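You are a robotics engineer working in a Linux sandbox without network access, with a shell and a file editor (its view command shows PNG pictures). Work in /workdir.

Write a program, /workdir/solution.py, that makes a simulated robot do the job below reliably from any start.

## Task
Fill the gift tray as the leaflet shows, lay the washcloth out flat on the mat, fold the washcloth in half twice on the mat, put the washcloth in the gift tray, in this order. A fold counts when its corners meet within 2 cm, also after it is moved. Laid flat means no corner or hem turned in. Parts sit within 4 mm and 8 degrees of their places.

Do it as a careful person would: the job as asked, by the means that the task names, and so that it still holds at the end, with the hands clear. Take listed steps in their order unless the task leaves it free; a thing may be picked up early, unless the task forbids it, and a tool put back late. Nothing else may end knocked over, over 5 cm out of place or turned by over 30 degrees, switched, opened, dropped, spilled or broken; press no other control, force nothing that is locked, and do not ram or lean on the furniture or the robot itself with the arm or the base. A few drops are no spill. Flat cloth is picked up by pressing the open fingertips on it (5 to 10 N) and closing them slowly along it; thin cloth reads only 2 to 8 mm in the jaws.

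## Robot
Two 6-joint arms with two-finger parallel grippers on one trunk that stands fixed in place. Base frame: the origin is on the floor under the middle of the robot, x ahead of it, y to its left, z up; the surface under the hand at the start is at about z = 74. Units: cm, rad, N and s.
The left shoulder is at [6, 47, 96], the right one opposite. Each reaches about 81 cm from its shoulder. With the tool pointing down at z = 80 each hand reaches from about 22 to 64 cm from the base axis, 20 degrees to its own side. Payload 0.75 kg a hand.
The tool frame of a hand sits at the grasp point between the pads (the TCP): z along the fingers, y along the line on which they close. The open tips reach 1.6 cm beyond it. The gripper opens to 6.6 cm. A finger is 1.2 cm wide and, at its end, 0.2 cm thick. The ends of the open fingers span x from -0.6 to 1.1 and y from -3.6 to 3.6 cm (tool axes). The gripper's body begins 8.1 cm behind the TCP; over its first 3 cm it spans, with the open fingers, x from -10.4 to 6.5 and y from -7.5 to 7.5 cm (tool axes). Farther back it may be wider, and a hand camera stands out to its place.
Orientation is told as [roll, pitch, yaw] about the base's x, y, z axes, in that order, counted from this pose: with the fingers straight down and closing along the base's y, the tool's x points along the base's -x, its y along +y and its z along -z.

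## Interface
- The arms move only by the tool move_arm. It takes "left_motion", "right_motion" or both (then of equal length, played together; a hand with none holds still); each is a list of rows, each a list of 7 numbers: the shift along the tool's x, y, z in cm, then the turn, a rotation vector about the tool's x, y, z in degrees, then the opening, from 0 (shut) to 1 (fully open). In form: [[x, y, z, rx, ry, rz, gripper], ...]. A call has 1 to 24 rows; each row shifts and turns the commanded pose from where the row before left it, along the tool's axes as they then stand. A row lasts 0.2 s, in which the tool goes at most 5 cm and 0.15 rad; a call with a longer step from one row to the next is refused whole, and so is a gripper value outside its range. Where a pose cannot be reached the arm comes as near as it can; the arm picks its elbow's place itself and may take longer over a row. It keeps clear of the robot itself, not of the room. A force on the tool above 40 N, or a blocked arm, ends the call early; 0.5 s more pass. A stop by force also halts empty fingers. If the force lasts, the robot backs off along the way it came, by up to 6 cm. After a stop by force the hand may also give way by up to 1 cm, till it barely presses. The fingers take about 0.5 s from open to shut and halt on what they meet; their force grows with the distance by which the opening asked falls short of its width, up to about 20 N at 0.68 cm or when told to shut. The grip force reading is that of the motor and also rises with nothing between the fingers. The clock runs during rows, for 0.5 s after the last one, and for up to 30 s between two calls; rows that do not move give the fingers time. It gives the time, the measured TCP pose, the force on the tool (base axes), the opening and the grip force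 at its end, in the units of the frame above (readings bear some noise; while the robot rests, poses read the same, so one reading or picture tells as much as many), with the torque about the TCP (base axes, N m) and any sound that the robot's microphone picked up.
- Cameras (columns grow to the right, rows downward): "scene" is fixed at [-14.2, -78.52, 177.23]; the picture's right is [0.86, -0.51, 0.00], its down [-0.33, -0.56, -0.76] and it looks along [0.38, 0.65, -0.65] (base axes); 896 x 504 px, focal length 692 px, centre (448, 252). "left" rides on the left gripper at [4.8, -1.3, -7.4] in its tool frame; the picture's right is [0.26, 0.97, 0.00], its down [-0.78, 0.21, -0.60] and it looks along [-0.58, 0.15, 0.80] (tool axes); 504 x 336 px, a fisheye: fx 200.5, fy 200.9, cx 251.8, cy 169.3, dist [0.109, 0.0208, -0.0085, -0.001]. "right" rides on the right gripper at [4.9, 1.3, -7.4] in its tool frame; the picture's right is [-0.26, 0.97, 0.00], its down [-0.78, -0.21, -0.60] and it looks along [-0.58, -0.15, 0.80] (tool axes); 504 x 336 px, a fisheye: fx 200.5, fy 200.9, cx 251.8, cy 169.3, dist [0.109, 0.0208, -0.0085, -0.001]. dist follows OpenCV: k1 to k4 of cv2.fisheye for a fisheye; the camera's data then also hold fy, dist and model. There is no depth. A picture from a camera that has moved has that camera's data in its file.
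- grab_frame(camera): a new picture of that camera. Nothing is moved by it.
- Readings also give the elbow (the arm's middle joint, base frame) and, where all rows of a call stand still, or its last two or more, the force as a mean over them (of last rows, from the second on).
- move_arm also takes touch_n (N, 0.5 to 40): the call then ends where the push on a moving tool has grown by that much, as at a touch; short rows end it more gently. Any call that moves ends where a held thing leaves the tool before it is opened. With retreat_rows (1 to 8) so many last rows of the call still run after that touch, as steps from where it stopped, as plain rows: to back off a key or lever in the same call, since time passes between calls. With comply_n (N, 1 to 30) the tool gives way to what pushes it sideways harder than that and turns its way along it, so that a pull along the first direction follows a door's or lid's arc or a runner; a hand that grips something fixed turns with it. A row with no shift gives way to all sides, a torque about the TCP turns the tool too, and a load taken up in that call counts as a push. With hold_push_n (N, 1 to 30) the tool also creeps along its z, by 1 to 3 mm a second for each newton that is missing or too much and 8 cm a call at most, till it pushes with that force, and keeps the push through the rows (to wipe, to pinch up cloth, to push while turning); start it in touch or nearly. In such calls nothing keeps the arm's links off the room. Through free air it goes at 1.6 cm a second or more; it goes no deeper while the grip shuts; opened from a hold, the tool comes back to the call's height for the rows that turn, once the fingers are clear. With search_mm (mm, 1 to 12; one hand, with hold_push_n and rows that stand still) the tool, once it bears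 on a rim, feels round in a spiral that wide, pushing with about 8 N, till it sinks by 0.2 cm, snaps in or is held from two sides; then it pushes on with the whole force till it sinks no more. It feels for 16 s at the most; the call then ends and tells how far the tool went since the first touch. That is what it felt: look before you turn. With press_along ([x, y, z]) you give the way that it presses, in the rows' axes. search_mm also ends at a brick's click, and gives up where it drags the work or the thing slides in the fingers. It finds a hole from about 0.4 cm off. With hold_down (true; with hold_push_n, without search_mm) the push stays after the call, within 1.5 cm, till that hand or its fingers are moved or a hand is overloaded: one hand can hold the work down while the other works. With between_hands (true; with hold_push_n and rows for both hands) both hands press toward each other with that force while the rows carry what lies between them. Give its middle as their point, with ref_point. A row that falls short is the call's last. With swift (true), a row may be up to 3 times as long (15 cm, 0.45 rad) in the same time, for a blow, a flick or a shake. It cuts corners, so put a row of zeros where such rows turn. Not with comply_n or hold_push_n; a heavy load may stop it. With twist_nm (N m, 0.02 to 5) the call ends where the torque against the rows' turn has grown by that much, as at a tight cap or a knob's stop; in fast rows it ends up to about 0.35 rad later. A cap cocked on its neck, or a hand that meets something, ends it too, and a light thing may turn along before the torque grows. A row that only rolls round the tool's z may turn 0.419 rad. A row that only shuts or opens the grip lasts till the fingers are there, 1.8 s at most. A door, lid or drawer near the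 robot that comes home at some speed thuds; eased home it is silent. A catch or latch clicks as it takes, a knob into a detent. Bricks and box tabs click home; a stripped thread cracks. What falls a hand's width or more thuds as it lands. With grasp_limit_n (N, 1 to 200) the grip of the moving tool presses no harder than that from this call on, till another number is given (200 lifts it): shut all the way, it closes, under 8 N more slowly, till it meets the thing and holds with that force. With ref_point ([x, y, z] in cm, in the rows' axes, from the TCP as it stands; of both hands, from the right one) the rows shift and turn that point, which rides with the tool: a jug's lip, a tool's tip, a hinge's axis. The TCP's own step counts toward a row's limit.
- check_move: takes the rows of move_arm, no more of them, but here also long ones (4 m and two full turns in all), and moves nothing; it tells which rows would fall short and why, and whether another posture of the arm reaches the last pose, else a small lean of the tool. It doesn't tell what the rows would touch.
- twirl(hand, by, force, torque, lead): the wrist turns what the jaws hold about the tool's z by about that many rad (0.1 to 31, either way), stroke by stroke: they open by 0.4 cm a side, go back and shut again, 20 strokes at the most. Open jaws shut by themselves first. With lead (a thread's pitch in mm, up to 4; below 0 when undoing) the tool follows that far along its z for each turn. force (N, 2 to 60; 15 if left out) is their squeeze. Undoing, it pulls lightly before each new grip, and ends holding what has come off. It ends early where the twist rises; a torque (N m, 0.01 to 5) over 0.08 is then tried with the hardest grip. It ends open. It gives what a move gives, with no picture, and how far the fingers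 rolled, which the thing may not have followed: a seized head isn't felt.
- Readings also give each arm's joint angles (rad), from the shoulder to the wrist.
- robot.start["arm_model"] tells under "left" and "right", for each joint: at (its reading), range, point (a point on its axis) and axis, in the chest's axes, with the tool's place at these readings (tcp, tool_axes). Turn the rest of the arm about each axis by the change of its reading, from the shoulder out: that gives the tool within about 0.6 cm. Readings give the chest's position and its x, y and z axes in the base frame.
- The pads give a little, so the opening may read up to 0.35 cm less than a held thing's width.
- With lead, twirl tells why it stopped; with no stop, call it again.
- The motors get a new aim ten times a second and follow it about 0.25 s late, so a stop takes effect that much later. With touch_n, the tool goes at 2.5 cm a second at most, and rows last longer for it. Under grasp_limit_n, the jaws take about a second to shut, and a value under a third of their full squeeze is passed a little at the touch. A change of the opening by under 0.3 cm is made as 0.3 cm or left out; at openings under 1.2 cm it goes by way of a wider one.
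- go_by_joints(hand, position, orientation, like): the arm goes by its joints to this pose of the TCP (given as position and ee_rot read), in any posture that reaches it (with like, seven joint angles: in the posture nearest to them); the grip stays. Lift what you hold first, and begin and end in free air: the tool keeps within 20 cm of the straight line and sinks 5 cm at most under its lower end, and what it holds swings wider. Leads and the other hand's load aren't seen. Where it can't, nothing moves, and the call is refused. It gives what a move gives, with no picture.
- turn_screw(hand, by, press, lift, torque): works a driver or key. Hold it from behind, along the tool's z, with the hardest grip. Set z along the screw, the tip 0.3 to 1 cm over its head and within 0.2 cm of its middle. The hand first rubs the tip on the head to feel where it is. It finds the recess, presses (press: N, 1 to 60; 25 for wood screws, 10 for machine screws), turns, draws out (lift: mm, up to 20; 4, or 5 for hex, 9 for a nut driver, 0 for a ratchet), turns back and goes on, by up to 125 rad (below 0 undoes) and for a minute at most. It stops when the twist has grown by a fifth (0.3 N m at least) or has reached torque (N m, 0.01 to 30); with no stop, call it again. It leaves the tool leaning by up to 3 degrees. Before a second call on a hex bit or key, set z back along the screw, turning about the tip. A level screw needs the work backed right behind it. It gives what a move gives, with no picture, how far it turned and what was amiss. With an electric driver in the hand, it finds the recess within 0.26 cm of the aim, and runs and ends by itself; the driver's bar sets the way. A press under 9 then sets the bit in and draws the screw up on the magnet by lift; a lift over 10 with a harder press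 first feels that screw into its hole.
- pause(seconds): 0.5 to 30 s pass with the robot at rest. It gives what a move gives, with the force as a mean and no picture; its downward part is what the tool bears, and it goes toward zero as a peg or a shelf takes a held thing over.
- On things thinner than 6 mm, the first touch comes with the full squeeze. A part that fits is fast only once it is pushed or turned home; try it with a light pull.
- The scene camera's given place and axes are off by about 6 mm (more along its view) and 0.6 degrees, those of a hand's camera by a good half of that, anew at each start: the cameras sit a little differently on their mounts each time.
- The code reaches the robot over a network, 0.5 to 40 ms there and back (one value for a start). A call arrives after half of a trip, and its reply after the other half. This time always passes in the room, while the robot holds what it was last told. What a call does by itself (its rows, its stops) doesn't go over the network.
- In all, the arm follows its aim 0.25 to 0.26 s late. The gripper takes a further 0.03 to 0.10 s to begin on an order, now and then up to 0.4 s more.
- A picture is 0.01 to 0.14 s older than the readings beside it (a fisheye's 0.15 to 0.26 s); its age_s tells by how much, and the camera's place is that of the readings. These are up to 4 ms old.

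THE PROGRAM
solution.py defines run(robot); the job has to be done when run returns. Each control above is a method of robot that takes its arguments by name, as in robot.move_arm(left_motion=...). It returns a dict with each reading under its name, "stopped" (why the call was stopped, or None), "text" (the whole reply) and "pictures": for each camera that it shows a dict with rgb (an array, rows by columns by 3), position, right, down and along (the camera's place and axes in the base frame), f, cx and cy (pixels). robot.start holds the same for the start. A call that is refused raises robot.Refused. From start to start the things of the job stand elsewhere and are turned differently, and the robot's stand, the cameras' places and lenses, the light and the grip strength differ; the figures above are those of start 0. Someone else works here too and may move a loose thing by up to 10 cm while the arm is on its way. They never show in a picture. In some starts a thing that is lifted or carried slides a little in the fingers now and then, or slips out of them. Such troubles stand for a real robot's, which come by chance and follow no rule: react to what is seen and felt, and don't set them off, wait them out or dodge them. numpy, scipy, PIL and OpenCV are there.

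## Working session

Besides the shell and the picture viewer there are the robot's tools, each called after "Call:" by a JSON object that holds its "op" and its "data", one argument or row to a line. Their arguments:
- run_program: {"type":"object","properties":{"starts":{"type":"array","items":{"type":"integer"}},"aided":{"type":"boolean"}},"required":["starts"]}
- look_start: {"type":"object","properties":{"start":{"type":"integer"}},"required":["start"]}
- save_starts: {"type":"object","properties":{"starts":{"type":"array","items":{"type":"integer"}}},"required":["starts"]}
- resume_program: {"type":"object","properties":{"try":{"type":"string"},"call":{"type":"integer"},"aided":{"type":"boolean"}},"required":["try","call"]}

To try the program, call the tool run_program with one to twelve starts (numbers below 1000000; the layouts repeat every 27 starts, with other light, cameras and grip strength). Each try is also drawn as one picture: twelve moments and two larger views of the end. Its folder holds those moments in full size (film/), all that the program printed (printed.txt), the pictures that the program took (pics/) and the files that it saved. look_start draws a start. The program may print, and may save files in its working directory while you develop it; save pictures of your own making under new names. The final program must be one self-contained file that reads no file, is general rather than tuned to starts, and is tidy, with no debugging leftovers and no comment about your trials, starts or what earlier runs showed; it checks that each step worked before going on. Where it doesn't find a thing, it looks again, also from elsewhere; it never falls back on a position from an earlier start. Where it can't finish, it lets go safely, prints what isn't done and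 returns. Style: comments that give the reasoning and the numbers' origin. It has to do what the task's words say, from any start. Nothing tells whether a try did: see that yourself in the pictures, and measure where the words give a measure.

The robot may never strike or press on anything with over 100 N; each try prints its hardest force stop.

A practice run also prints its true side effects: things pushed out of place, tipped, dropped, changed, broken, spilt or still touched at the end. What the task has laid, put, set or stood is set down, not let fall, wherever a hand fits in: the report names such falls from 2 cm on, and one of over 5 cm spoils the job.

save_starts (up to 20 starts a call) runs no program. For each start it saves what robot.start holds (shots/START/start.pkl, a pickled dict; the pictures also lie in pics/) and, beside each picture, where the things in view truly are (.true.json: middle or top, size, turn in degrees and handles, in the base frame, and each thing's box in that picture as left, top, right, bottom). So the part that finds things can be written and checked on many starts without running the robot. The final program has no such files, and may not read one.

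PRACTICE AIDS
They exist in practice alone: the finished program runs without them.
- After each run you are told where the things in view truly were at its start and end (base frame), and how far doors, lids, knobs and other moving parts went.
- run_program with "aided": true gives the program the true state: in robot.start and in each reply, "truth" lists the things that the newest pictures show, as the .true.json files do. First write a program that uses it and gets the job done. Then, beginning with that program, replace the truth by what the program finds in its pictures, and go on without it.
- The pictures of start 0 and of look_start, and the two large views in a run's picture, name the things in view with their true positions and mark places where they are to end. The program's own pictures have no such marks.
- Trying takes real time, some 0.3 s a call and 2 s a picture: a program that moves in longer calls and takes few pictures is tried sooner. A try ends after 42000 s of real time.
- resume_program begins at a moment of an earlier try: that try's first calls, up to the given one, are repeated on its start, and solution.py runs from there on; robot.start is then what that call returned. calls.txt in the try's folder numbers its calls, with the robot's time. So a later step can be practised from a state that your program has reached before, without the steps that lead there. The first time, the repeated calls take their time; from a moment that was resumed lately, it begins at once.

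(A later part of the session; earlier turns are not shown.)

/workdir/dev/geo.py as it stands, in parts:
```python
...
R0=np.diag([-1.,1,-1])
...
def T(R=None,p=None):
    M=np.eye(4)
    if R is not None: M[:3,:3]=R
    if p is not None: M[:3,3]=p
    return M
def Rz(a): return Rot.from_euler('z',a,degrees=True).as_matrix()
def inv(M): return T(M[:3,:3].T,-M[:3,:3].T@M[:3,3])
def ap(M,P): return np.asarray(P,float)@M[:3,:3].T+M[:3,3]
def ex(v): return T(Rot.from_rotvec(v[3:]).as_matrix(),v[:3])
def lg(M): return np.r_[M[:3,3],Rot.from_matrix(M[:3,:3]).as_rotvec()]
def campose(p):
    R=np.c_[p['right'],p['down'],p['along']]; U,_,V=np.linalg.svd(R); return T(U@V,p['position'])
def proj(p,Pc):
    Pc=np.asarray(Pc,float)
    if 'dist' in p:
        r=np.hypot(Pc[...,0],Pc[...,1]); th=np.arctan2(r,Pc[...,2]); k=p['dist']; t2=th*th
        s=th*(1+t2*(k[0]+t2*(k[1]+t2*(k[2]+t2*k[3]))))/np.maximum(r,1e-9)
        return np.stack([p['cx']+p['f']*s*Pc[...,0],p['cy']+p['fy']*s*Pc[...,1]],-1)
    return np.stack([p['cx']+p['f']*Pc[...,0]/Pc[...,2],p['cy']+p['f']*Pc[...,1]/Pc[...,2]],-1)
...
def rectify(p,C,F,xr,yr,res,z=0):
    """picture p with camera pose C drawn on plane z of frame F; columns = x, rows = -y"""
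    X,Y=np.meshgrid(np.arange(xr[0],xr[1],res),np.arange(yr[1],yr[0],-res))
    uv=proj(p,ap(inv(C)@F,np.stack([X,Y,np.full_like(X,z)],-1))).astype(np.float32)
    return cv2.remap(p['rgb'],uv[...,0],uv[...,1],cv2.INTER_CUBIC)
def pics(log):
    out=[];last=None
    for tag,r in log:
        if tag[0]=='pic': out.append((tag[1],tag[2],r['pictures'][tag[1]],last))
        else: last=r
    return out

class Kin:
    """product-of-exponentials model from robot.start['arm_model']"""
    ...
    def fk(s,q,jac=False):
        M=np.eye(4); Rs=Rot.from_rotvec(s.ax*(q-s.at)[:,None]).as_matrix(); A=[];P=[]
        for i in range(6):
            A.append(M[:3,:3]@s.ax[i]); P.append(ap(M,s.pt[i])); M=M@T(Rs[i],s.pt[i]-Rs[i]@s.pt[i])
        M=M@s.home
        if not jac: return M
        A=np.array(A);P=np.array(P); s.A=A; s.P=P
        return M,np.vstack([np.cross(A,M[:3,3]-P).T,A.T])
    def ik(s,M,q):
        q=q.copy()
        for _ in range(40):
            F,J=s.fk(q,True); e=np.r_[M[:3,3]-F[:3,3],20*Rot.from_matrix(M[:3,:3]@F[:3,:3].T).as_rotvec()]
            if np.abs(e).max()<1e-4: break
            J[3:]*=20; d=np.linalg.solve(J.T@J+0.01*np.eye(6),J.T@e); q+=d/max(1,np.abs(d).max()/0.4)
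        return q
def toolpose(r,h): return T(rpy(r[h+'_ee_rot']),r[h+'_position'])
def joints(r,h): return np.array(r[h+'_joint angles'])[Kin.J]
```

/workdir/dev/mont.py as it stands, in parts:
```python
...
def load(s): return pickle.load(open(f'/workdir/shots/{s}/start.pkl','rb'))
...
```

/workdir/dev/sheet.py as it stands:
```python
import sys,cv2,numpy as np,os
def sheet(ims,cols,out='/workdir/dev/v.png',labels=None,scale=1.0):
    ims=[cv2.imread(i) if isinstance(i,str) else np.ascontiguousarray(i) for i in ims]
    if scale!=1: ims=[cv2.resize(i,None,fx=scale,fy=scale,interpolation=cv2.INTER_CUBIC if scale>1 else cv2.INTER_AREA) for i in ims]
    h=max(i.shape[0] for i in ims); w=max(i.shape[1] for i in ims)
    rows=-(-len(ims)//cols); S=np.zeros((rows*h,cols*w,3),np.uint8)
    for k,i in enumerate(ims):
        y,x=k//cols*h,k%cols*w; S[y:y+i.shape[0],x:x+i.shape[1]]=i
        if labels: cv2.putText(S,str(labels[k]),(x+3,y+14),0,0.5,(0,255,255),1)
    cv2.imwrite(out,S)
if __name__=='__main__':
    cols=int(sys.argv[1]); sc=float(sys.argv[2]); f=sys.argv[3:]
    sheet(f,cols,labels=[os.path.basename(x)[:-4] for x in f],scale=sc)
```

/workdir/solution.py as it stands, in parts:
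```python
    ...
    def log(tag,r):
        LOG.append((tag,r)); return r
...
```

```bash
cd /workdir; cat > dev/cal1.py <<'E'
import sys; sys.path.insert(0,'/workdir/dev')
from geo import *; from mont import load; from sheet import sheet
from scipy.optimize import least_squares
np.set_printoptions(precision=2,suppress=True,linewidth=200)
def seg(a,b,step=0.5):
    a=np.array(a,float);b=np.array(b,float);n=max(2,int(np.linalg.norm(b-a)/step)); t=(np.arange(n)+.5)/n
    return np.c_[a+(b-a)*t[:,None],np.tile((b-a)/np.linalg.norm(b-a),(n,1))]
def profiles(p,img,M,E,W,step=0.5):
    u=proj(p,ap(M,E[:,:3])); t=proj(p,ap(M,E[:,:3]+0.05*E[:,3:6]))-u; t/=np.linalg.norm(t,axis=1)[:,None]; n=np.c_[-t[:,1],t[:,0]]
    s=np.arange(-W,W+1e-6,step); pr=0
    for k in (-1,0,1):
        g=(u[:,None]+n[:,None]*s[None,:,None]+k*t[:,None]).astype(np.float32)
        pr=pr+cv2.remap(img,g[...,0],g[...,1],cv2.INTER_LINEAR)/3
    return u,n,s,pr
def peak(sc,s):
    i=np.clip(sc.argmax(1),1,len(s)-2); r=np.arange(len(i)); a,b,c=sc[r,i-1],sc[r,i],sc[r,i+1]
    return s[i]+(s[1]-s[0])*np.clip(0.5*(a-c)/np.minimum(a-2*b+c,-1e-9),-1,1),b
def fingermask(p):
    g=cv2.GaussianBlur(p['rgb'].astype(np.float32),(0,0),1.5)
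    d=((g[...,2]<g[...,0]*1.12)&(g.max(2)<85)).astype(np.uint8)
    d=cv2.morphologyEx(d,cv2.MORPH_OPEN,np.ones((5,5)))
    return cv2.dilate(d,np.ones((5,5))).astype(np.float32)
def matfit(p,M,pitch=3.8,free=False):
    img=p['rgb'].astype(np.float32); fm=fingermask(p)
    h=19; O=np.vstack([seg(a+(0,),b+(0,)) for a,b in zip([(-h,-h),(h,-h),(h,h),(-h,h)],[(h,-h),(h,h),(-h,h),(-h,-h)])])
    G=np.vstack([seg((-4.5*pitch,k*pitch,0),(4.5*pitch,k*pitch,0)) for k in np.arange(-4.5,5)]+[seg((k*pitch,-4.5*pitch,0),(k*pitch,4.5*pitch,0)) for k in np.arange(-4.5,5)])
    grn=cv2.GaussianBlur(img[...,1]-img[...,2],(0,0),1); gray=cv2.GaussianBlur(img.mean(2),(0,0),0.8)
    M0=M.copy()
    for W in (30,20,10,6,4,3,2.5,2.5):
        u,n,s,pr=profiles(p,grn,M,O,W); _,_,_,f=profiles(p,fm,M,O,W)
        d=np.gradient(pr,axis=1)*(f==0); o,v=peak(d,s); ok=(v>1.2)&(u>4).all(1)&(u<[500,332]).all(1)
        P=O[ok,:3];U=(u+n*o[:,None])[ok];N=n[ok]
        if W<=4:
            u,n,s,pr=profiles(p,gray,M,G,W+2); _,_,_,f=profiles(p,fm,M,G,W)
            d=pr[:,4:-4]-np.maximum(pr[:,:-8],pr[:,8:]); o,v=peak(d,s[4:-4]); ok=(v>3)&(f.max(1)==0)&(u>4).all(1)&(u<[500,332]).all(1)
            P=G[ok,:3];U=(u+n*o[:,None])[ok];N=n[ok]
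        def res(x):
            Mx=ex(x[:6])@M
            return np.r_[((proj(p,ap(Mx,P))-U)*N).sum(1),lg(Mx@inv(M0))*np.r_[[1.]*3,[15]*3]*(1 if W>4 else .05)]
        r=least_squares(res,np.zeros(6),loss='cauchy',f_scale=W/6); M=ex(r.x)@M
    return M,np.median(np.abs(r.fun[:-6])),len(P),O,G
if __name__=='__main__':
    L=pics(pickle.load(open('runs/003_start0/log.pkl','rb')));F=T(p=[39.4,9,74.2]); ims=[]
    for c,t,p,r in L:
        if t.startswith('mat'):
            C=campose(p); M,e,n,O,G=matfit(p,inv(C)@F); Ct=F@inv(M)
            tp=toolpose(r,c); X=inv(tp)@C; Tt=Ct@inv(X)
            print(c,t.ljust(14),round(e,2),n,'cam',(Ct-C)[:3,3],'tcp',(Tt-tp)[:3,3],'rot',np.degrees(lg(Ct@inv(C))[3:]),'in tool',np.degrees(lg(inv(tp)@Tt)[3:]),joints(r,c))
            im=rectify(p,Ct,F,(-24,24),(-24,24),0.125)[:,:,::-1].copy(); cv2.rectangle(im,(40,40),(344,344),(0,0,255),1); ims.append(im)
    sheet(ims,4)
E
python3 dev/cal1.py
```

```text
left mat35_10_0     0.11 778 cam [-0.42  0.49  0.51] tcp [-0.    0.43  0.66] rot [-0.25 -2.83 -0.41] in tool [ 0.12 -2.83  0.42] [0.82 0.57 1.23 0.18 1.53 0.79]
left mat35_10_-60   0.11 879 cam [-0.65 -0.76  0.41] tcp [-0.2  -0.79  0.57] rot [-0.82 -2.73  1.89] in tool [-1.37 -2.08 -2.34] [ 0.92  0.64  1.11 -0.04  1.66 -0.12]
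left mat35_10_-120  0.1 782 cam [-0.76 -0.49  0.63] tcp [-0.25 -0.7   0.71] rot [-1.46 -2.14  3.69] in tool [-1.48 -0.28 -4.25] [ 1.    0.55  1.29 -0.24  1.45 -1.03]
left mat25_0_0      0.13 852 cam [-0.3  -0.66  0.35] tcp [-0.05 -0.56  0.46] rot [ 0.17 -2.06  1.56] in tool [ 0.24 -2.02 -1.6 ] [1.09 0.7  1.04 0.22 1.55 1.07]
left mat40_20_-90   0.1 883 cam [-1.25 -1.53  0.64] tcp [-0.69 -1.54  0.75] rot [-0.86 -2.47  4.22] in tool [-1.23 -0.92 -4.72] [ 0.76  0.47  1.43 -0.19  1.45 -0.76]
left mat30_20_60    0.09 613 cam [ 0.04 -0.38  0.72] tcp [ 0.31 -0.31  0.76] rot [ 0.5  -1.46 -0.96] in tool [ 0.74 -1.16  1.18] [0.7  0.09 1.97 0.29 1.06 1.6 ]
right mat35_-5_0     0.12 718 cam [ 0.67 -1.17  0.06] tcp [ 0.89 -1.4   0.17] rot [-1.97 -1.32  0.97] in tool [ 2.16 -1.31 -0.42] [0.89 0.71 0.97 0.2  1.63 0.87]
right mat35_-5_60    0.92 263 cam [ 6.89 11.74  3.87] tcp [5.93 9.3  3.5 ] rot [-17.65   5.9    6.7 ] in tool [ 5.61 18.2  -5.35] [ 0.97  0.83  0.74 -0.01  1.83 -0.07]
right mat35_-5_120   0.12 762 cam [0.18 0.47 0.25] tcp [0.35 0.3  0.19] rot [-1.19 -0.73 -1.19] in tool [-0.26  1.38  1.18] [ 1.05  0.72  0.99 -0.22  1.58 -1.02]
right mat25_0_0      0.13 820 cam [ 0.74 -0.38 -0.23] tcp [ 1.   -0.53 -0.12] rot [-2.08 -1.2   3.06] in tool [ 2.81 -1.22 -2.39] [1.09 0.69 1.05 0.23 1.54 1.06]
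right mat40_-10_90   0.13 873 cam [-0.18  0.87  0.19] tcp [-0.02  0.59  0.13] rot [-1.61 -0.62 -1.52] in tool [0.2  1.58 1.66] [ 0.9   0.75  0.93 -0.15  1.68 -0.67]
right mat30_-10_-60  0.08 432 cam [ 0.25 -0.35 -0.29] tcp [ 0.51 -0.66 -0.16] rot [-2.32 -0.29  4.04] in tool [ 1.93 -2.18 -3.65] [0.88 0.31 1.67 0.28 1.1  1.81]
```

View /workdir/dev/v.png

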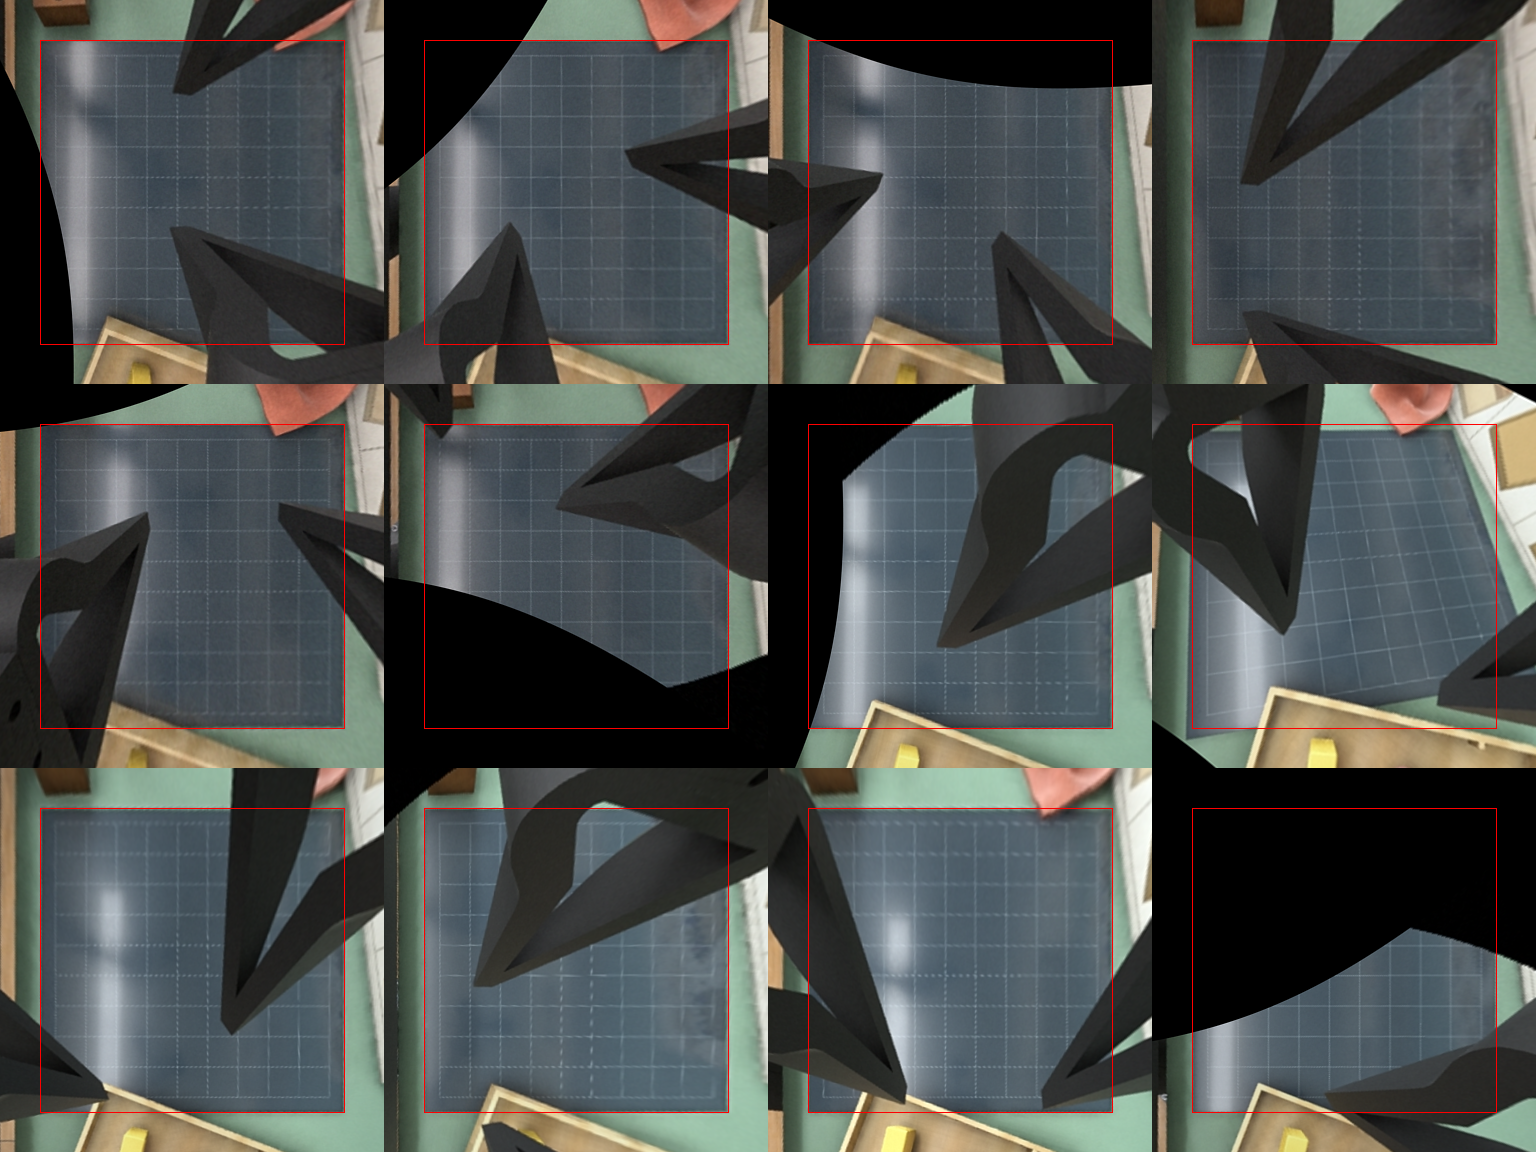

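```bash
cd /workdir
cat > dev/explib.py <<'E'
import time
SH={'left':np.array([6,47.]),'right':np.array([6,-47.])}
def pose(h,p,yaw=0,tilt=0):
    d=np.array(p[:2])-SH[h]; d/=np.linalg.norm(d)
    return T(Rot.from_rotvec(np.radians(tilt)*np.array([d[1],-d[0],0])).as_matrix()@Rz(yaw)@R0,p)
def azim(h,p): d=np.array(p[:2])-SH[h]; return np.degrees(np.arctan2(d[1],d[0]))
def mintilt(h,p,reach=58):
    r=np.linalg.norm(np.array(p[:2])-SH[h])
    for t in range(0,91):
        a=np.radians(t)
        if np.hypot(r-20*np.sin(a),p[2]+20*np.cos(a)-96)<reach: return t
    return 90
class Bot:
    def __init__(s,robot):
        s.r=robot; s.last=robot.start; s.log=[]; s.cmd={h:toolpose(s.last,h) for h in SH}; s.g={h:1.0 for h in SH}; s.K={h:Kin(robot.start,h) for h in SH}; s.truth=robot.start.get('truth')
    def th(s,n): return [a for a in s.truth if a['name']==n][0]
    def go(s,left=None,right=None,gl=None,gr=None,v=4.0,w=0.14,hold=0,nmin=1,**kw):
        tg={h:(t if isinstance(t,list) else [t]) for h,t in (('left',left),('right',right)) if t is not None}
        for h,g in (('left',gl),('right',gr)):
            if g is not None: tg.setdefault(h,[s.cmd[h]]*max([1]+[len(t) for t in tg.values()]))
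        rows={h:[] for h in tg}; cur={h:s.cmd[h] for h in tg}
        for k in range(len(next(iter(tg.values())))):
            n=int(max(nmin,*[np.ceil(max(np.linalg.norm(d[:3])/v,np.linalg.norm(d[3:])/w)) for d in [lg(inv(cur[h])@tg[h][k]) for h in tg]]))
            for h in tg:
                d=lg(inv(cur[h])@tg[h][k]); A=cur[h]
                for i in range(1,n+1):
                    B=cur[h]@ex(d*i/n); e=lg(inv(A)@B); rows[h].append([*map(float,e[:3]),*map(float,np.degrees(e[3:]))]); A=B
                cur[h]=tg[h][k]
        for h in tg:
            g={'left':gl,'right':gr}[h]; g=s.g[h] if g is None else g
            rows[h]=[r+[float(x)] for r,x in zip(rows[h],np.linspace(s.g[h],g,len(rows[h])+1)[1:])]+[[0.]*6+[float(g)]]*hold; s.g[h]=g
        N=len(next(iter(rows.values()))); t=time.time()
        for k in range(0,N,24):
            r=s.r.move_arm(**{h+'_motion':rows[h][k:k+24] for h in rows},**kw)
            if r['stopped']: print('STOP',r['stopped'],'|',r['text'].replace('\n','; ')); break
        s.last=r; s.log.append((('go',{h:cur[h] for h in tg}),r))
        for h in tg:
            s.cmd[h]=cur[h] if not r['stopped'] else toolpose(r,h)
            print(f" t{r['time']} real{time.time()-t:.0f} {h[0]}",cur[h][:3,3].round(1),'err',(toolpose(r,h)-cur[h])[:3,3].round(2),'F',r[h+'_contact_force'],'w',r[h+'_gripper_width'],r[h+'_gripper_force'])
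        return r
    def pic(s,c,tag,wait=0.0):
        if wait: s.last=s.r.pause(seconds=0.5); s.log.append((('pause',),s.last))
        r=s.r.grab_frame(camera=c); s.log.append((('pic',c,tag),r)); s.truth=r.get('truth') or s.truth
        w=[a for a in r.get('truth',[]) if a['name']=='washcloth']
        if w and c=='scene': print('pic',tag,w[0]['own_corners'],w[0]['lies_open'],w[0]['top_z'])
        return r['pictures'][c]
    def save(s): pickle.dump(s.log,open('log.pkl','wb'))
def shifted(M,d): M=M.copy(); M[:3,3]+=d; return M
E
cat > dev/e2.py <<'E'
def calib(b):
    rng=np.random.default_rng(0)
    for h,sg in (('left',1),('right',-1)):
        o='right' if h=='left' else 'left'
        b.go(**{o:pose(o,[30,-sg*35,102],0)})
        base=[(35,8,90,-50,15),(35,8,90,-100,10),(28,4,88,0,5),(42,12,95,-120,10),(45,0,86,-170,35),(30,15,100,-60,0),(36,12,82,-90,0)]
        for x,y,z,yaw,tl in base:
            p=np.array([x,sg*y,z]); M=pose(h,p,sg*yaw,tl)
            b.go(**{h:M}); b.pic(h,'early'); b.pic(h,'cal',1)
            q=b.K[h].ik(M,joints(b.last,h))
            d=rng.choice([-1,1],6)*0.05
            for k in (1,-1):
                b.go(**{h:[b.K[h].fk(q+k*d),M]},nmin=2); b.pic(h,'cal',1)
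def hang(b,which):
    c=b.th('washcloth')
    b.go(right=pose('right',[35,-25,100],70,35),left=pose('left',[35,35,102],0))
    b.pic('scene','start')
    if which=='top': p=np.array(c['centre']); z=c['top_z']-3.0; yaw=-30
    else:
        p=np.array(c['own_corners'][1]); d=np.array(c['centre'])-p; d[2]=0; d/=np.linalg.norm(d); p=p+1.5*d; z=74.6; yaw=np.degrees(np.arctan2(-d[1],-d[0]))
    b.go(left=pose('left',[p[0],p[1],88],yaw),gl=1.0 if which=='top' else 0.7); b.pic('left','above')
    b.go(left=pose('left',[p[0],p[1],z],yaw),v=2); b.pic('left','down')
    b.go(gl=0,nmin=6,hold=2); b.pic('left','shut')
    b.go(left=pose('left',[p[0],p[1],95],yaw),v=3); b.pic('scene','half')
    P=[38,12,121]
    b.go(left=pose('left',P,-50,45),v=3); b.pic('scene','hang',1); b.pic('right','hang'); b.pic('left','hang')
    for y in (10,70):
        b.go(left=pose('left',P,y,45)); b.pic('scene','hang',1); b.pic('right','hang')
    b.go(left=pose('left',P,-50,45))
    b.go(right=pose('right',[35,-35,105],70,15))
    b.go(left=[pose('left',[40,-5,110],-50,55),pose('left',[40,3,100],-50,30),pose('left',[40,14,84],-50,10),pose('left',[40,22,77],-50,0)],v=2.5); b.pic('scene','laid')
    b.go(gl=0.7,hold=1); b.go(left=pose('left',[36,22,100],-90,0),gl=1); b.pic('scene','rel',1); b.pic('left','rel')
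def run(robot):
    b=Bot(robot); t0=time.time(); print('clock',t0)
    try:
        x=b.th('gift tray')['centre'][0]
        if x==42.8: calib(b)
        elif x==44.0 or x==43.9 or b.th('gift tray')['yaw']==-67: hang(b,'top')
        else: hang(b,'corner')
    finally:
        b.save(); print('clock',time.time(),time.time()-t0)
E
cat dev/geo.py dev/explib.py dev/e2.py > solution.py
```

```text
(no output)
```

Call:
{"op": "run_program", "data": {
  "starts": [2,15,16],
  "aided": true
}}

```text
start 2: the program ran to its end; ended at 120 s after 142 calls; force stops 0; side effects: none; picture: runs/004_start2/film.png
truly, at the start (base frame, cm): gift tray middle [42.8, -43.3, 75.2], turned 2.0 degrees; wooden insert middle [23.2, 37.4, 75.5], turned 91.0 degrees; lavender candle middle [47.6, -50.6, 77.0], turned 2.0 degrees; bath salts bottle middle [38.3, -43.0, 78.1], turned 2.0 degrees; lip balm middle [47.3, -42.6, 77.7], turned 2.0 degrees; honey soap middle [39.1, -50.9, 76.9], turned 10.0 degrees; gift card middle [38.7, 42.2, 78.3], turned -93.0 degrees; washcloth middle [47.0, 37.1, 76.2], its own corners [[45.1, 38.7, 74.3], [40.2, 27.1, 76.4], [55.8, 33.6, 74.3], [55.8, 42.5, 74.3]], 30% lying open; mat top [39.4, -1.0, 74.2], turned -90.0 degrees; gift tray top [42.9, -46.6, 74.5], turned 2.0 degrees; leaflet middle [72.7, -15.5, 87.3], turned -84.0 degrees; card rest middle [38.7, 42.2, 75.3], turned -93.0 degrees
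truly, at the end (base frame, cm): gift tray middle [42.8, -43.3, 75.2], turned 2.0 degrees; wooden insert middle [23.2, 37.4, 75.5], turned 91.0 degrees; lavender candle middle [47.6, -50.6, 77.0], turned 2.0 degrees; bath salts bottle middle [38.3, -43.0, 78.1], turned 2.0 degrees; lip balm middle [47.3, -42.6, 77.7], turned 2.0 degrees; honey soap middle [39.1, -50.9, 76.9], turned 10.0 degrees; gift card middle [38.7, 42.2, 78.3], turned -93.0 degrees; washcloth middle [47.0, 37.1, 76.2], its own corners [[45.1, 38.7, 74.3], [40.2, 27.1, 76.4], [55.8, 33.6, 74.3], [55.8, 42.5, 74.3]], 30% lying open; mat top [39.4, -1.0, 74.2], turned -90.0 degrees; gift tray top [42.9, -46.6, 74.5], turned 2.0 degrees; card rest middle [38.7, 42.2, 75.3], turned -93.0 degrees; leaflet middle [72.7, -15.5, 87.3], turned -84.0 degrees
eal5 l [45.  0. 86.] err [ 0.02 -0.19  0.68] F [-0.7, 0.2, 1.0] w 6.59 0.2
 t46.1 real10 l [ 30.  15. 100.] err [ 0.06 -0.23 -0.25] F [0.8, -1.8, 0.2] w 6.59 0.0
 t48.5 real4 l [ 30.  15. 100.] err [-0.04 -0.16  0.68] F [-0.4, -0.5, 0.6] w 6.59 0.0
 t50.8 real4 l [ 30.  15. 100.] err [ 0.01  0.45 -0.67] F [0.8, -0.2, -1.4] w 6.59 0.0
 t53.3 real6 l [36. 12. 82.] err [-0.37 -0.02  0.34] F [-1.5, 2.4, 0.0] w 6.59 0.0
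 t55.7 real4 l [36. 12. 82.] err [ 0.39 -0.22  0.69] F [0.2, 0.1, 0.8] w 6.59 0.1
 t58.0 real4 l [36. 12. 82.] err [-0.6   0.32 -0.91] F [-0.7, 0.3, -0.9] w 6.59 0.1
 t61.9 real9 l [ 30.  35. 102.] err [ 0.04 -0.18 -0.16] F [0.9, -1.2, 0.9] w 6.59 0.2
 t64.1 real8 r [35. -8. 90.] err [-0.01 -0.56  0.09] F [-1.4, -2.4, 0.6] w 6.59 0.1
 t66.5 real4 r [35. -8. 90.] err [ 0.23 -0.03  0.64] F [-0.3, 0.3, 1.4] w 6.59 0.2
 t68.8 real5 r [35. -8. 90.] err [-0.36 -0.29 -1.17] F [-0.3, 0.7, -2.1] w 6.59 0.0
 t71.8 real7 r [35. -8. 90.] err [-0.13 -0.16  0.05] F [-1.8, -2.1, -0.2] w 6.59 0.1
 t74.2 real5 r [35. -8. 90.] err [ 0.02 -0.46 -1.11] F [0.4, -0.7, -1.1] w 6.59 0.0
 t76.6 real4 r [35. -8. 90.] err [-0.03  0.2   0.61] F [0.6, 0.3, 0.6] w 6.59 0.1
 t80.7 real10 r [28. -4. 88.] err [ 0.35 -0.41  0.05] F [-1.6, -3.8, -0.3] w 6.59 0.1
 t83.0 real4 r [28. -4. 88.] err [-0.02  0.11 -0.67] F [1.6, 4.1, -0.5] w 6.59 0.2
 t85.4 real4 r [28. -4. 88.] err [ 0.24 -0.35  0.08] F [-0.6, -3.3, 0.4] w 6.59 0.0
 t89.9 real12 r [ 42. -12.  95.] err [-0.29 -0.07 -1.05] F [0.3, -0.8, -1.4] w 6.59 0.0
 t92.2 real4 r [ 42. -12.  95.] err [-0.31 -0.22 -1.12] F [-0.5, 0.0, -1.7] w 6.59 0.1
 t94.6 real4 r [ 42. -12.  95.] err [0.27 0.03 0.64] F [0.5, 0.5, 0.4] w 6.59 0.0
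 t97.5 real5 r [45.  0. 86.] err [ 0.06 -0.66 -0.01] F [-2.8, -2.7, 0.4] w 6.59 0.0
 t99.9 real3 r [45.  0. 86.] err [-0.43 -0.26 -1.66] F [-0.2, -0.2, -1.7] w 6.59 0.0
 t102.2 real3 r [45.  0. 86.] err [0.3  0.01 0.55] F [-1.2, 0.2, 0.7] w 6.59 0.1
 t106.7 real6 r [ 30. -15. 100.] err [ 0.14  0.26 -0.31] F [0.8, 2.7, 0.1] w 6.59 0.1
 t109.1 real2 r [ 30. -15. 100.] err [ 0.04 -0.38  0.05] F [-1.4, -3.1, -0.8] w 6.59 0.0
 t111.4 real3 r [ 30. -15. 100.] err [-0.02  0.14 -0.27] F [1.7, 3.0, 0.5] w 6.59 0.1
 t114.1 real3 r [ 36. -12.  82.] err [-0.38 -0.08  0.27] F [-1.7, -1.0, 0.3] w 6.59 0.1
 t116.4 real3 r [ 36. -12.  82.] err [-0.22 -0.08  0.31] F [-2.7, -3.1, 0.8] w 6.59 0.1
 t118.7 real3 r [ 36. -12.  82.] err [ 0.29 -0.15 -0.52] F [2.8, 2.5, -1.6] w 6.59 0.0
clock 1798445717.0081086 418.1425061225891

start 15: the program ran to its end; ended at 37 s after 33 calls; force stops 0; side effects: none; picture: runs/004_start15/film.png
truly, at the start (base frame, cm): gift tray middle [43.8, -26.4, 75.3], turned -67.0 degrees; wooden insert middle [24.6, 35.1, 75.5], turned -90.0 degrees; lavender candle middle [38.6, -33.5, 77.1], turned -67.0 degrees; bath salts bottle middle [42.5, -22.1, 78.3], turned -67.0 degrees; lip balm middle [46.0, -30.4, 77.8], turned -67.0 degrees; honey soap middle [35.3, -25.6, 77.0], turned -59.0 degrees; gift card middle [36.5, 37.4, 78.3], turned -85.0 degrees; washcloth middle [54.7, 29.5, 76.5], its own corners [[53.8, 30.9, 74.2], [45.3, 21.9, 74.9], [62.8, 29.2, 75.4], [64.8, 32.8, 74.3]], 27% lying open; mat top [39.4, -1.0, 74.2], turned -90.0 degrees; gift tray top [40.7, -27.7, 74.6], turned -67.0 degrees; card rest middle [36.5, 37.4, 75.3], turned -85.0 degrees
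truly, at the end (base frame, cm): gift tray middle [43.8, -26.4, 75.3], turned -67.0 degrees; wooden insert middle [24.6, 35.1, 75.5], turned -90.0 degrees; lavender candle middle [38.6, -33.5, 77.1], turned -67.0 degrees; bath salts bottle middle [42.5, -22.1, 78.3], turned -67.0 degrees; lip balm middle [46.0, -30.4, 77.8], turned -67.0 degrees; honey soap middle [35.3, -25.6, 77.0], turned -59.0 degrees; gift card middle [36.5, 37.4, 78.3], turned -85.0 degrees; washcloth middle [37.6, 17.4, 76.5], its own corners [[40.3, 8.5, 74.9], [31.8, 9.0, 76.9], [39.3, 22.1, 75.1], [36.9, 11.6, 74.5]], 19% lying open; mat top [39.4, -1.0, 74.2], turned -90.0 degrees; gift tray top [40.7, -27.7, 74.6], turned -67.0 degrees; card rest middle [36.5, 37.4, 75.3], turned -85.0 degrees
clock 1798445298.8914382
 t2.6 real7 l [ 35.  35. 102.] err [ 0.18 -0.14 -0.2 ] F [2.6, -1.0, 0.8] w 6.59 0.1
 t2.6 real7 r [ 35. -25. 100.] err [0.06 0.21 0.  ] F [1.7, 1.8, 1.0] w 6.59 0.1
pic start [[53.8, 30.9, 74.2], [45.3, 21.9, 74.9], [62.8, 29.2, 75.4], [64.8, 32.8, 74.3]] 0.27 81.4
 t4.6 real6 l [54.7 29.5 88. ] err [-0.47 -0.44  0.05] F [-3.4, 1.9, -0.8] w 6.59 0.1
 t6.1 real8 l [54.7 29.5 78.4] err [ 0.16 -0.61  0.59] F [0.8, -0.2, 2.1] w 6.59 0.1
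 t9.7 real46 l [54.7 29.5 78.4] err [-0.01 -0.48  0.22] F [-1.7, 0.2, 1.6] w 1.15 32.7
 t11.4 real30 l [54.7 29.5 95. ] err [-0.18 -0.25 -1.52] F [-0.3, -0.6, -2.5] w 1.15 32.1
pic half [[51.1, 31.5, 82.3], [47.3, 22.9, 81.7], [55.5, 37.5, 85.9], [52.1, 32.5, 74.3]] 0.16 94.5
 t14.3 real51 l [ 38.  12. 121.] err [ 0.14  0.01 -1.12] F [0.3, -0.4, -1.0] w 1.09 30.3
pic hang [[40.7, 9.9, 108.7], [34.8, 3.2, 108.2], [41.1, 18.3, 110.7], [41.3, 15.0, 98.5]] 0.13 120.8
 t17.4 real44 l [ 38.  12. 121.] err [ 0.08  0.07 -0.58] F [0.7, -0.5, 0.7] w 1.02 28.1
pic hang [[36.5, 10.2, 108.4], [37.5, 0.9, 110.3], [35.8, 17.2, 110.8], [35.0, 12.4, 98.9]] 0.14 121.6
 t20.6 real42 l [ 38.  12. 121.] err [ 0.02  0.03 -0.53] F [1.5, -2.6, 0.5] w 0.93 25.5
pic hang [[35.3, 5.9, 110.3], [42.1, -0.7, 113.6], [32.8, 14.5, 112.4], [34.3, 8.0, 101.0]] 0.14 122.6
 t25.1 real61 l [ 38.  12. 121.] err [-0.12  0.05 -0.51] F [1.0, -0.9, -0.9] w 0.74 18.3
 t26.2 real16 r [ 35. -35. 105.] err [-0.26  0.13 -0.36] F [-2.8, -0.8, -1.5] w 6.59 0.0
 t32.8 real99 l [40. 22. 77.] err [ 0.32 -1.6   1.41] F [-0.7, -3.8, 10.1] w 0.7 17.5
pic laid [[41.1, 8.2, 74.8], [32.7, 10.1, 77.7], [40.8, 21.7, 74.4], [38.0, 11.4, 74.5]] 0.18 79.0
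 t33.9 real19 l [40. 22. 77.] err [ 0.65 -0.66  0.92] F [0.9, -1.8, 6.2] w 4.61 0.0
 t35.6 real17 l [ 36.  22. 100.] err [-0.13  0.38 -0.6 ] F [0.0, -1.3, -1.5] w 6.56 0.1
pic rel [[40.3, 8.5, 74.9], [31.8, 9.0, 76.9], [39.3, 22.1, 75.1], [36.9, 11.6, 74.5]] 0.19 80.7
clock 1798445822.8082647 523.9168267250061

start 16: the program ran to its end; ended at 45 s after 33 calls; force stops 0; side effects: none; picture: runs/004_start16/film.png
truly, at the start (base frame, cm): gift tray middle [46.8, -44.6, 75.2], turned -110.0 degrees; wooden insert middle [28.6, 26.8, 75.5], turned -85.0 degrees; lavender candle middle [38.2, -46.3, 77.0], turned -110.0 degrees; bath salts bottle middle [48.8, -40.6, 78.1], turned -110.0 degrees; lip balm middle [45.8, -49.0, 77.7], turned -110.0 degrees; honey soap middle [41.2, -38.3, 76.9], turned -102.0 degrees; gift card middle [37.0, 36.5, 78.3], turned -110.0 degrees; washcloth middle [57.2, 31.7, 76.1], its own corners [[54.8, 33.9, 74.3], [49.7, 22.5, 75.0], [66.8, 26.0, 74.3], [66.0, 38.0, 74.3]], 33% lying open; mat top [44.4, -6.0, 74.2], turned -90.0 degrees; gift tray top [43.7, -43.5, 74.5], turned -110.0 degrees
truly, at the end (base frame, cm): gift tray middle [46.8, -44.6, 75.2], turned -110.0 degrees; wooden insert middle [28.6, 26.8, 75.5], turned -85.0 degrees; lavender candle middle [38.2, -46.3, 77.0], turned -110.0 degrees; bath salts bottle middle [48.8, -40.6, 78.1], turned -110.0 degrees; lip balm middle [45.8, -49.0, 77.7], turned -110.0 degrees; honey soap middle [41.2, -38.3, 76.9], turned -102.0 degrees; gift card middle [37.0, 36.5, 78.3], turned -110.0 degrees; washcloth middle [40.6, 8.5, 75.5], its own corners [[38.3, -0.7, 75.3], [40.6, 26.4, 76.7], [45.2, -1.5, 75.1], [42.5, 5.2, 74.5]], 36%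 lying open; mat top [44.4, -6.0, 74.2], turned -90.0 degrees; gift tray top [43.7, -43.5, 74.5], turned -110.0 degrees; card rest middle [37.0, 36.5, 75.3], turned -110.0 degrees
clock 1798445298.8850706
 t2.6 real7 l [ 35.  35. 102.] err [-0.03 -0.08 -0.3 ] F [1.6, -0.8, 1.0] w 6.59 0.1
 t2.6 real7 r [ 35. -25. 100.] err [ 0.17 -0.12 -0.05] F [1.1, 1.3, 0.9] w 6.59 0.1
pic start [[54.8, 33.9, 74.3], [49.7, 22.5, 75.0], [66.8, 26.0, 74.3], [66.0, 38.0, 74.3]] 0.33 80.4
 t7.1 real13 l [50.6 23.7 88. ] err [-0.22  0.1  -0.03] F [-3.7, 2.0, 0.2] w 4.52 0.1
 t9.1 real8 l [50.6 23.7 74.6] err [ 0.31 -0.43  1.25] F [-2.5, 1.6, 10.1] w 4.49 0.0
 t17.1 real90 l [50.6 23.7 74.6] err [ 0.47 -0.63  1.27] F [-0.2, 0.9, 10.1] w 0.74 5.0
 t19.0 real25 l [50.6 23.7 95. ] err [-0.38 -0.16 -1.43] F [1.0, -0.1, -0.8] w 0.62 2.5
pic half [[48.9, 32.6, 74.4], [49.3, 22.9, 92.5], [65.4, 23.1, 77.4], [66.0, 38.0, 74.3]] 0.39 94.1
 t22.2 real39 l [ 38.  12. 121.] err [ 0.09  0.09 -0.97] F [1.0, -0.7, -1.7] w 0.62 2.5
pic hang [[35.5, 3.3, 94.0], [39.2, 10.8, 120.0], [37.6, -1.2, 96.5], [39.9, 16.0, 79.4]] 0.15 120.8
 t25.5 real24 l [ 38.  12. 121.] err [ 0.19  0.13 -0.66] F [0.4, 0.0, -0.2] w 0.39 22.1
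pic hang [[43.8, 5.4, 95.2], [40.0, 12.2, 119.9], [49.3, 8.1, 95.8], [33.9, 15.6, 80.3]] 0.16 120.9
 t28.7 real25 l [ 38.  12. 121.] err [ 0.08  0.04 -0.6 ] F [0.6, -0.4, -1.3] w 0.39 21.8
pic hang [[43.3, 5.2, 95.5], [39.1, 13.0, 119.0], [48.6, 6.5, 96.3], [33.6, 14.8, 81.7]] 0.16 120.6
 t33.4 real42 l [ 38.  12. 121.] err [ 0.19  0.13 -0.45] F [1.2, -0.9, 1.0] w 0.39 22.4
 t34.5 real14 r [ 35. -35. 105.] err [-0.44  0.08 -0.19] F [-2.0, -0.4, -1.2] w 6.59 0.1
 t41.2 real60 l [40. 22. 77.] err [ 0.01 -0.69  0.6 ] F [0.4, -1.6, 1.5] w 0.39 21.9
pic laid [[38.3, -0.6, 75.4], [40.8, 20.5, 76.7], [45.5, -1.1, 75.7], [42.5, 5.2, 74.5]] 0.33 78.4
 t42.4 real13 l [40. 22. 77.] err [-0.08 -0.61  0.49] F [-0.3, 0.5, 1.2] w 4.64 0.0
 t44.1 real13 l [ 36.  22. 100.] err [-0.14  0.26 -0.93] F [-0.9, -0.9, -2.4] w 6.59 0.0
pic rel [[38.3, -0.7, 75.3], [40.6, 26.4, 76.7], [45.2, -1.5, 75.1], [42.5, 5.2, 74.5]] 0.36 77.8
clock 1798445731.7043638 432.8192937374115
```

```bash
cd /workdir
P=runs/004_start16/pics; ls $P/*.png | xargs -n1 basename | tr '\n' ' '; python3 - <<'E'
import sys; sys.path.insert(0,'dev')
from geo import *; from sheet import sheet
L=pics(pickle.load(open('runs/004_start16/log.pkl','rb')))
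ims=[(p['rgb'][60:396,150:654,::-1] if c=='scene' else p['rgb'][:,:,::-1]) for c,t,p,r in L]
sheet(ims[1:],4,labels=[c+t for c,t,p,r in L][1:],scale=0.9)
E
```

```text
000_left.png 000_right.png 000_scene.png 002_scene.png 004_left.png 007_left.png 010_left.png 012_scene.png 015_scene.png 016_right.png 017_left.png 020_scene.png 021_right.png 024_scene.png 025_right.png 031_scene.png 035_scene.png 036_left.png 
```

View /workdir/dev/v.png

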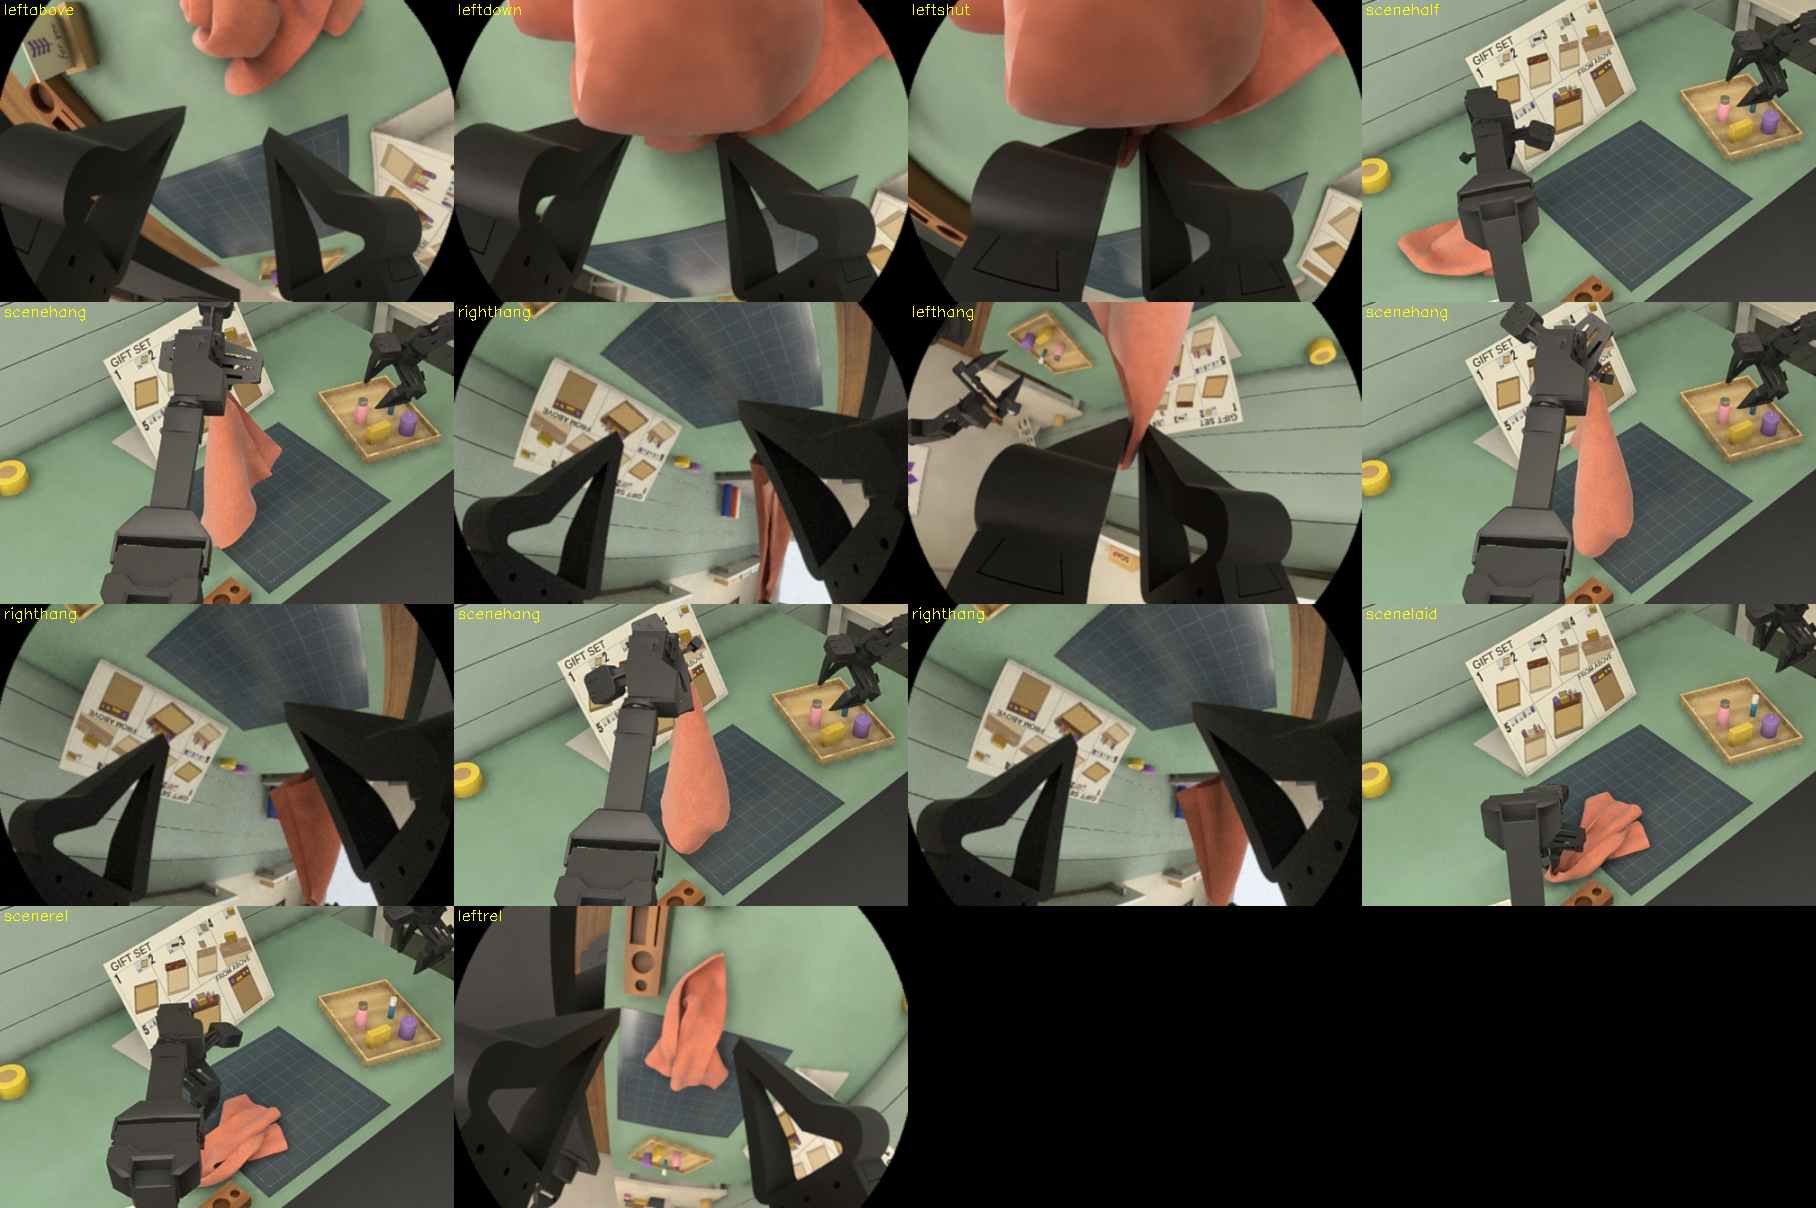

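```bash
cd /workdir; cat > dev/cal2.py <<'E'
from cal1 import *
log=pickle.load(open('runs/004_start2/log.pkl','rb')); st=load(2); F=T(p=[39.4,-1,74.2])
K={h:Kin(st,h) for h in ('left','right')}
D=[]
prevM=None
for c,t,p,r in pics(log):
    C=campose(p); best=None
    inits=[inv(C)@F]+([inv(corr@C)@F] if prevM is not None else [])
    for M0 in inits:
        o=matfit(p,M0)
        if best is None or o[2]/o[1]>best[2]/best[1]: best=o
    M,e,n=best[:3]; Ct=F@inv(M)
    if e<0.25: corr=Ct@inv(C); prevM=M
    tp=toolpose(r,c); X=inv(tp)@C; Tt=Ct@inv(X); q=K[c].ik(tp,joints(r,c)); dq=K[c].ik(Tt,q)-q
    print(c[0],t.ljust(5),f'{e:.2f}',n,'tcp',(Tt-tp)[:3,3],'rot',np.degrees(lg(Ct@inv(C))[3:]).round(1),'q',q.round(1),'dq',(dq*1000).round().astype(int))
    D.append((c,t,e,n,Ct,C,tp,q))
pickle.dump(D,open('dev/cal2.pkl','wb'))
E
cd /workdir; PYTHONPATH=dev python3 dev/cal2.py
```

```text
Traceback (most recent call last):
  File "/workdir/dev/cal2.py", line 1, in <module>
    from cal1 import *
  File "/workdir/dev/cal1.py", line 2, in <module>
    from geo import *; from mont import load; from sheet import sheet
    ^^^^^^^^^^^^^^^^^
  File "/workdir/dev/geo.py", line 1, in <module>
    import numpy as np, cv2, pickle
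ModuleNotFoundError: No module named 'cv2'
```

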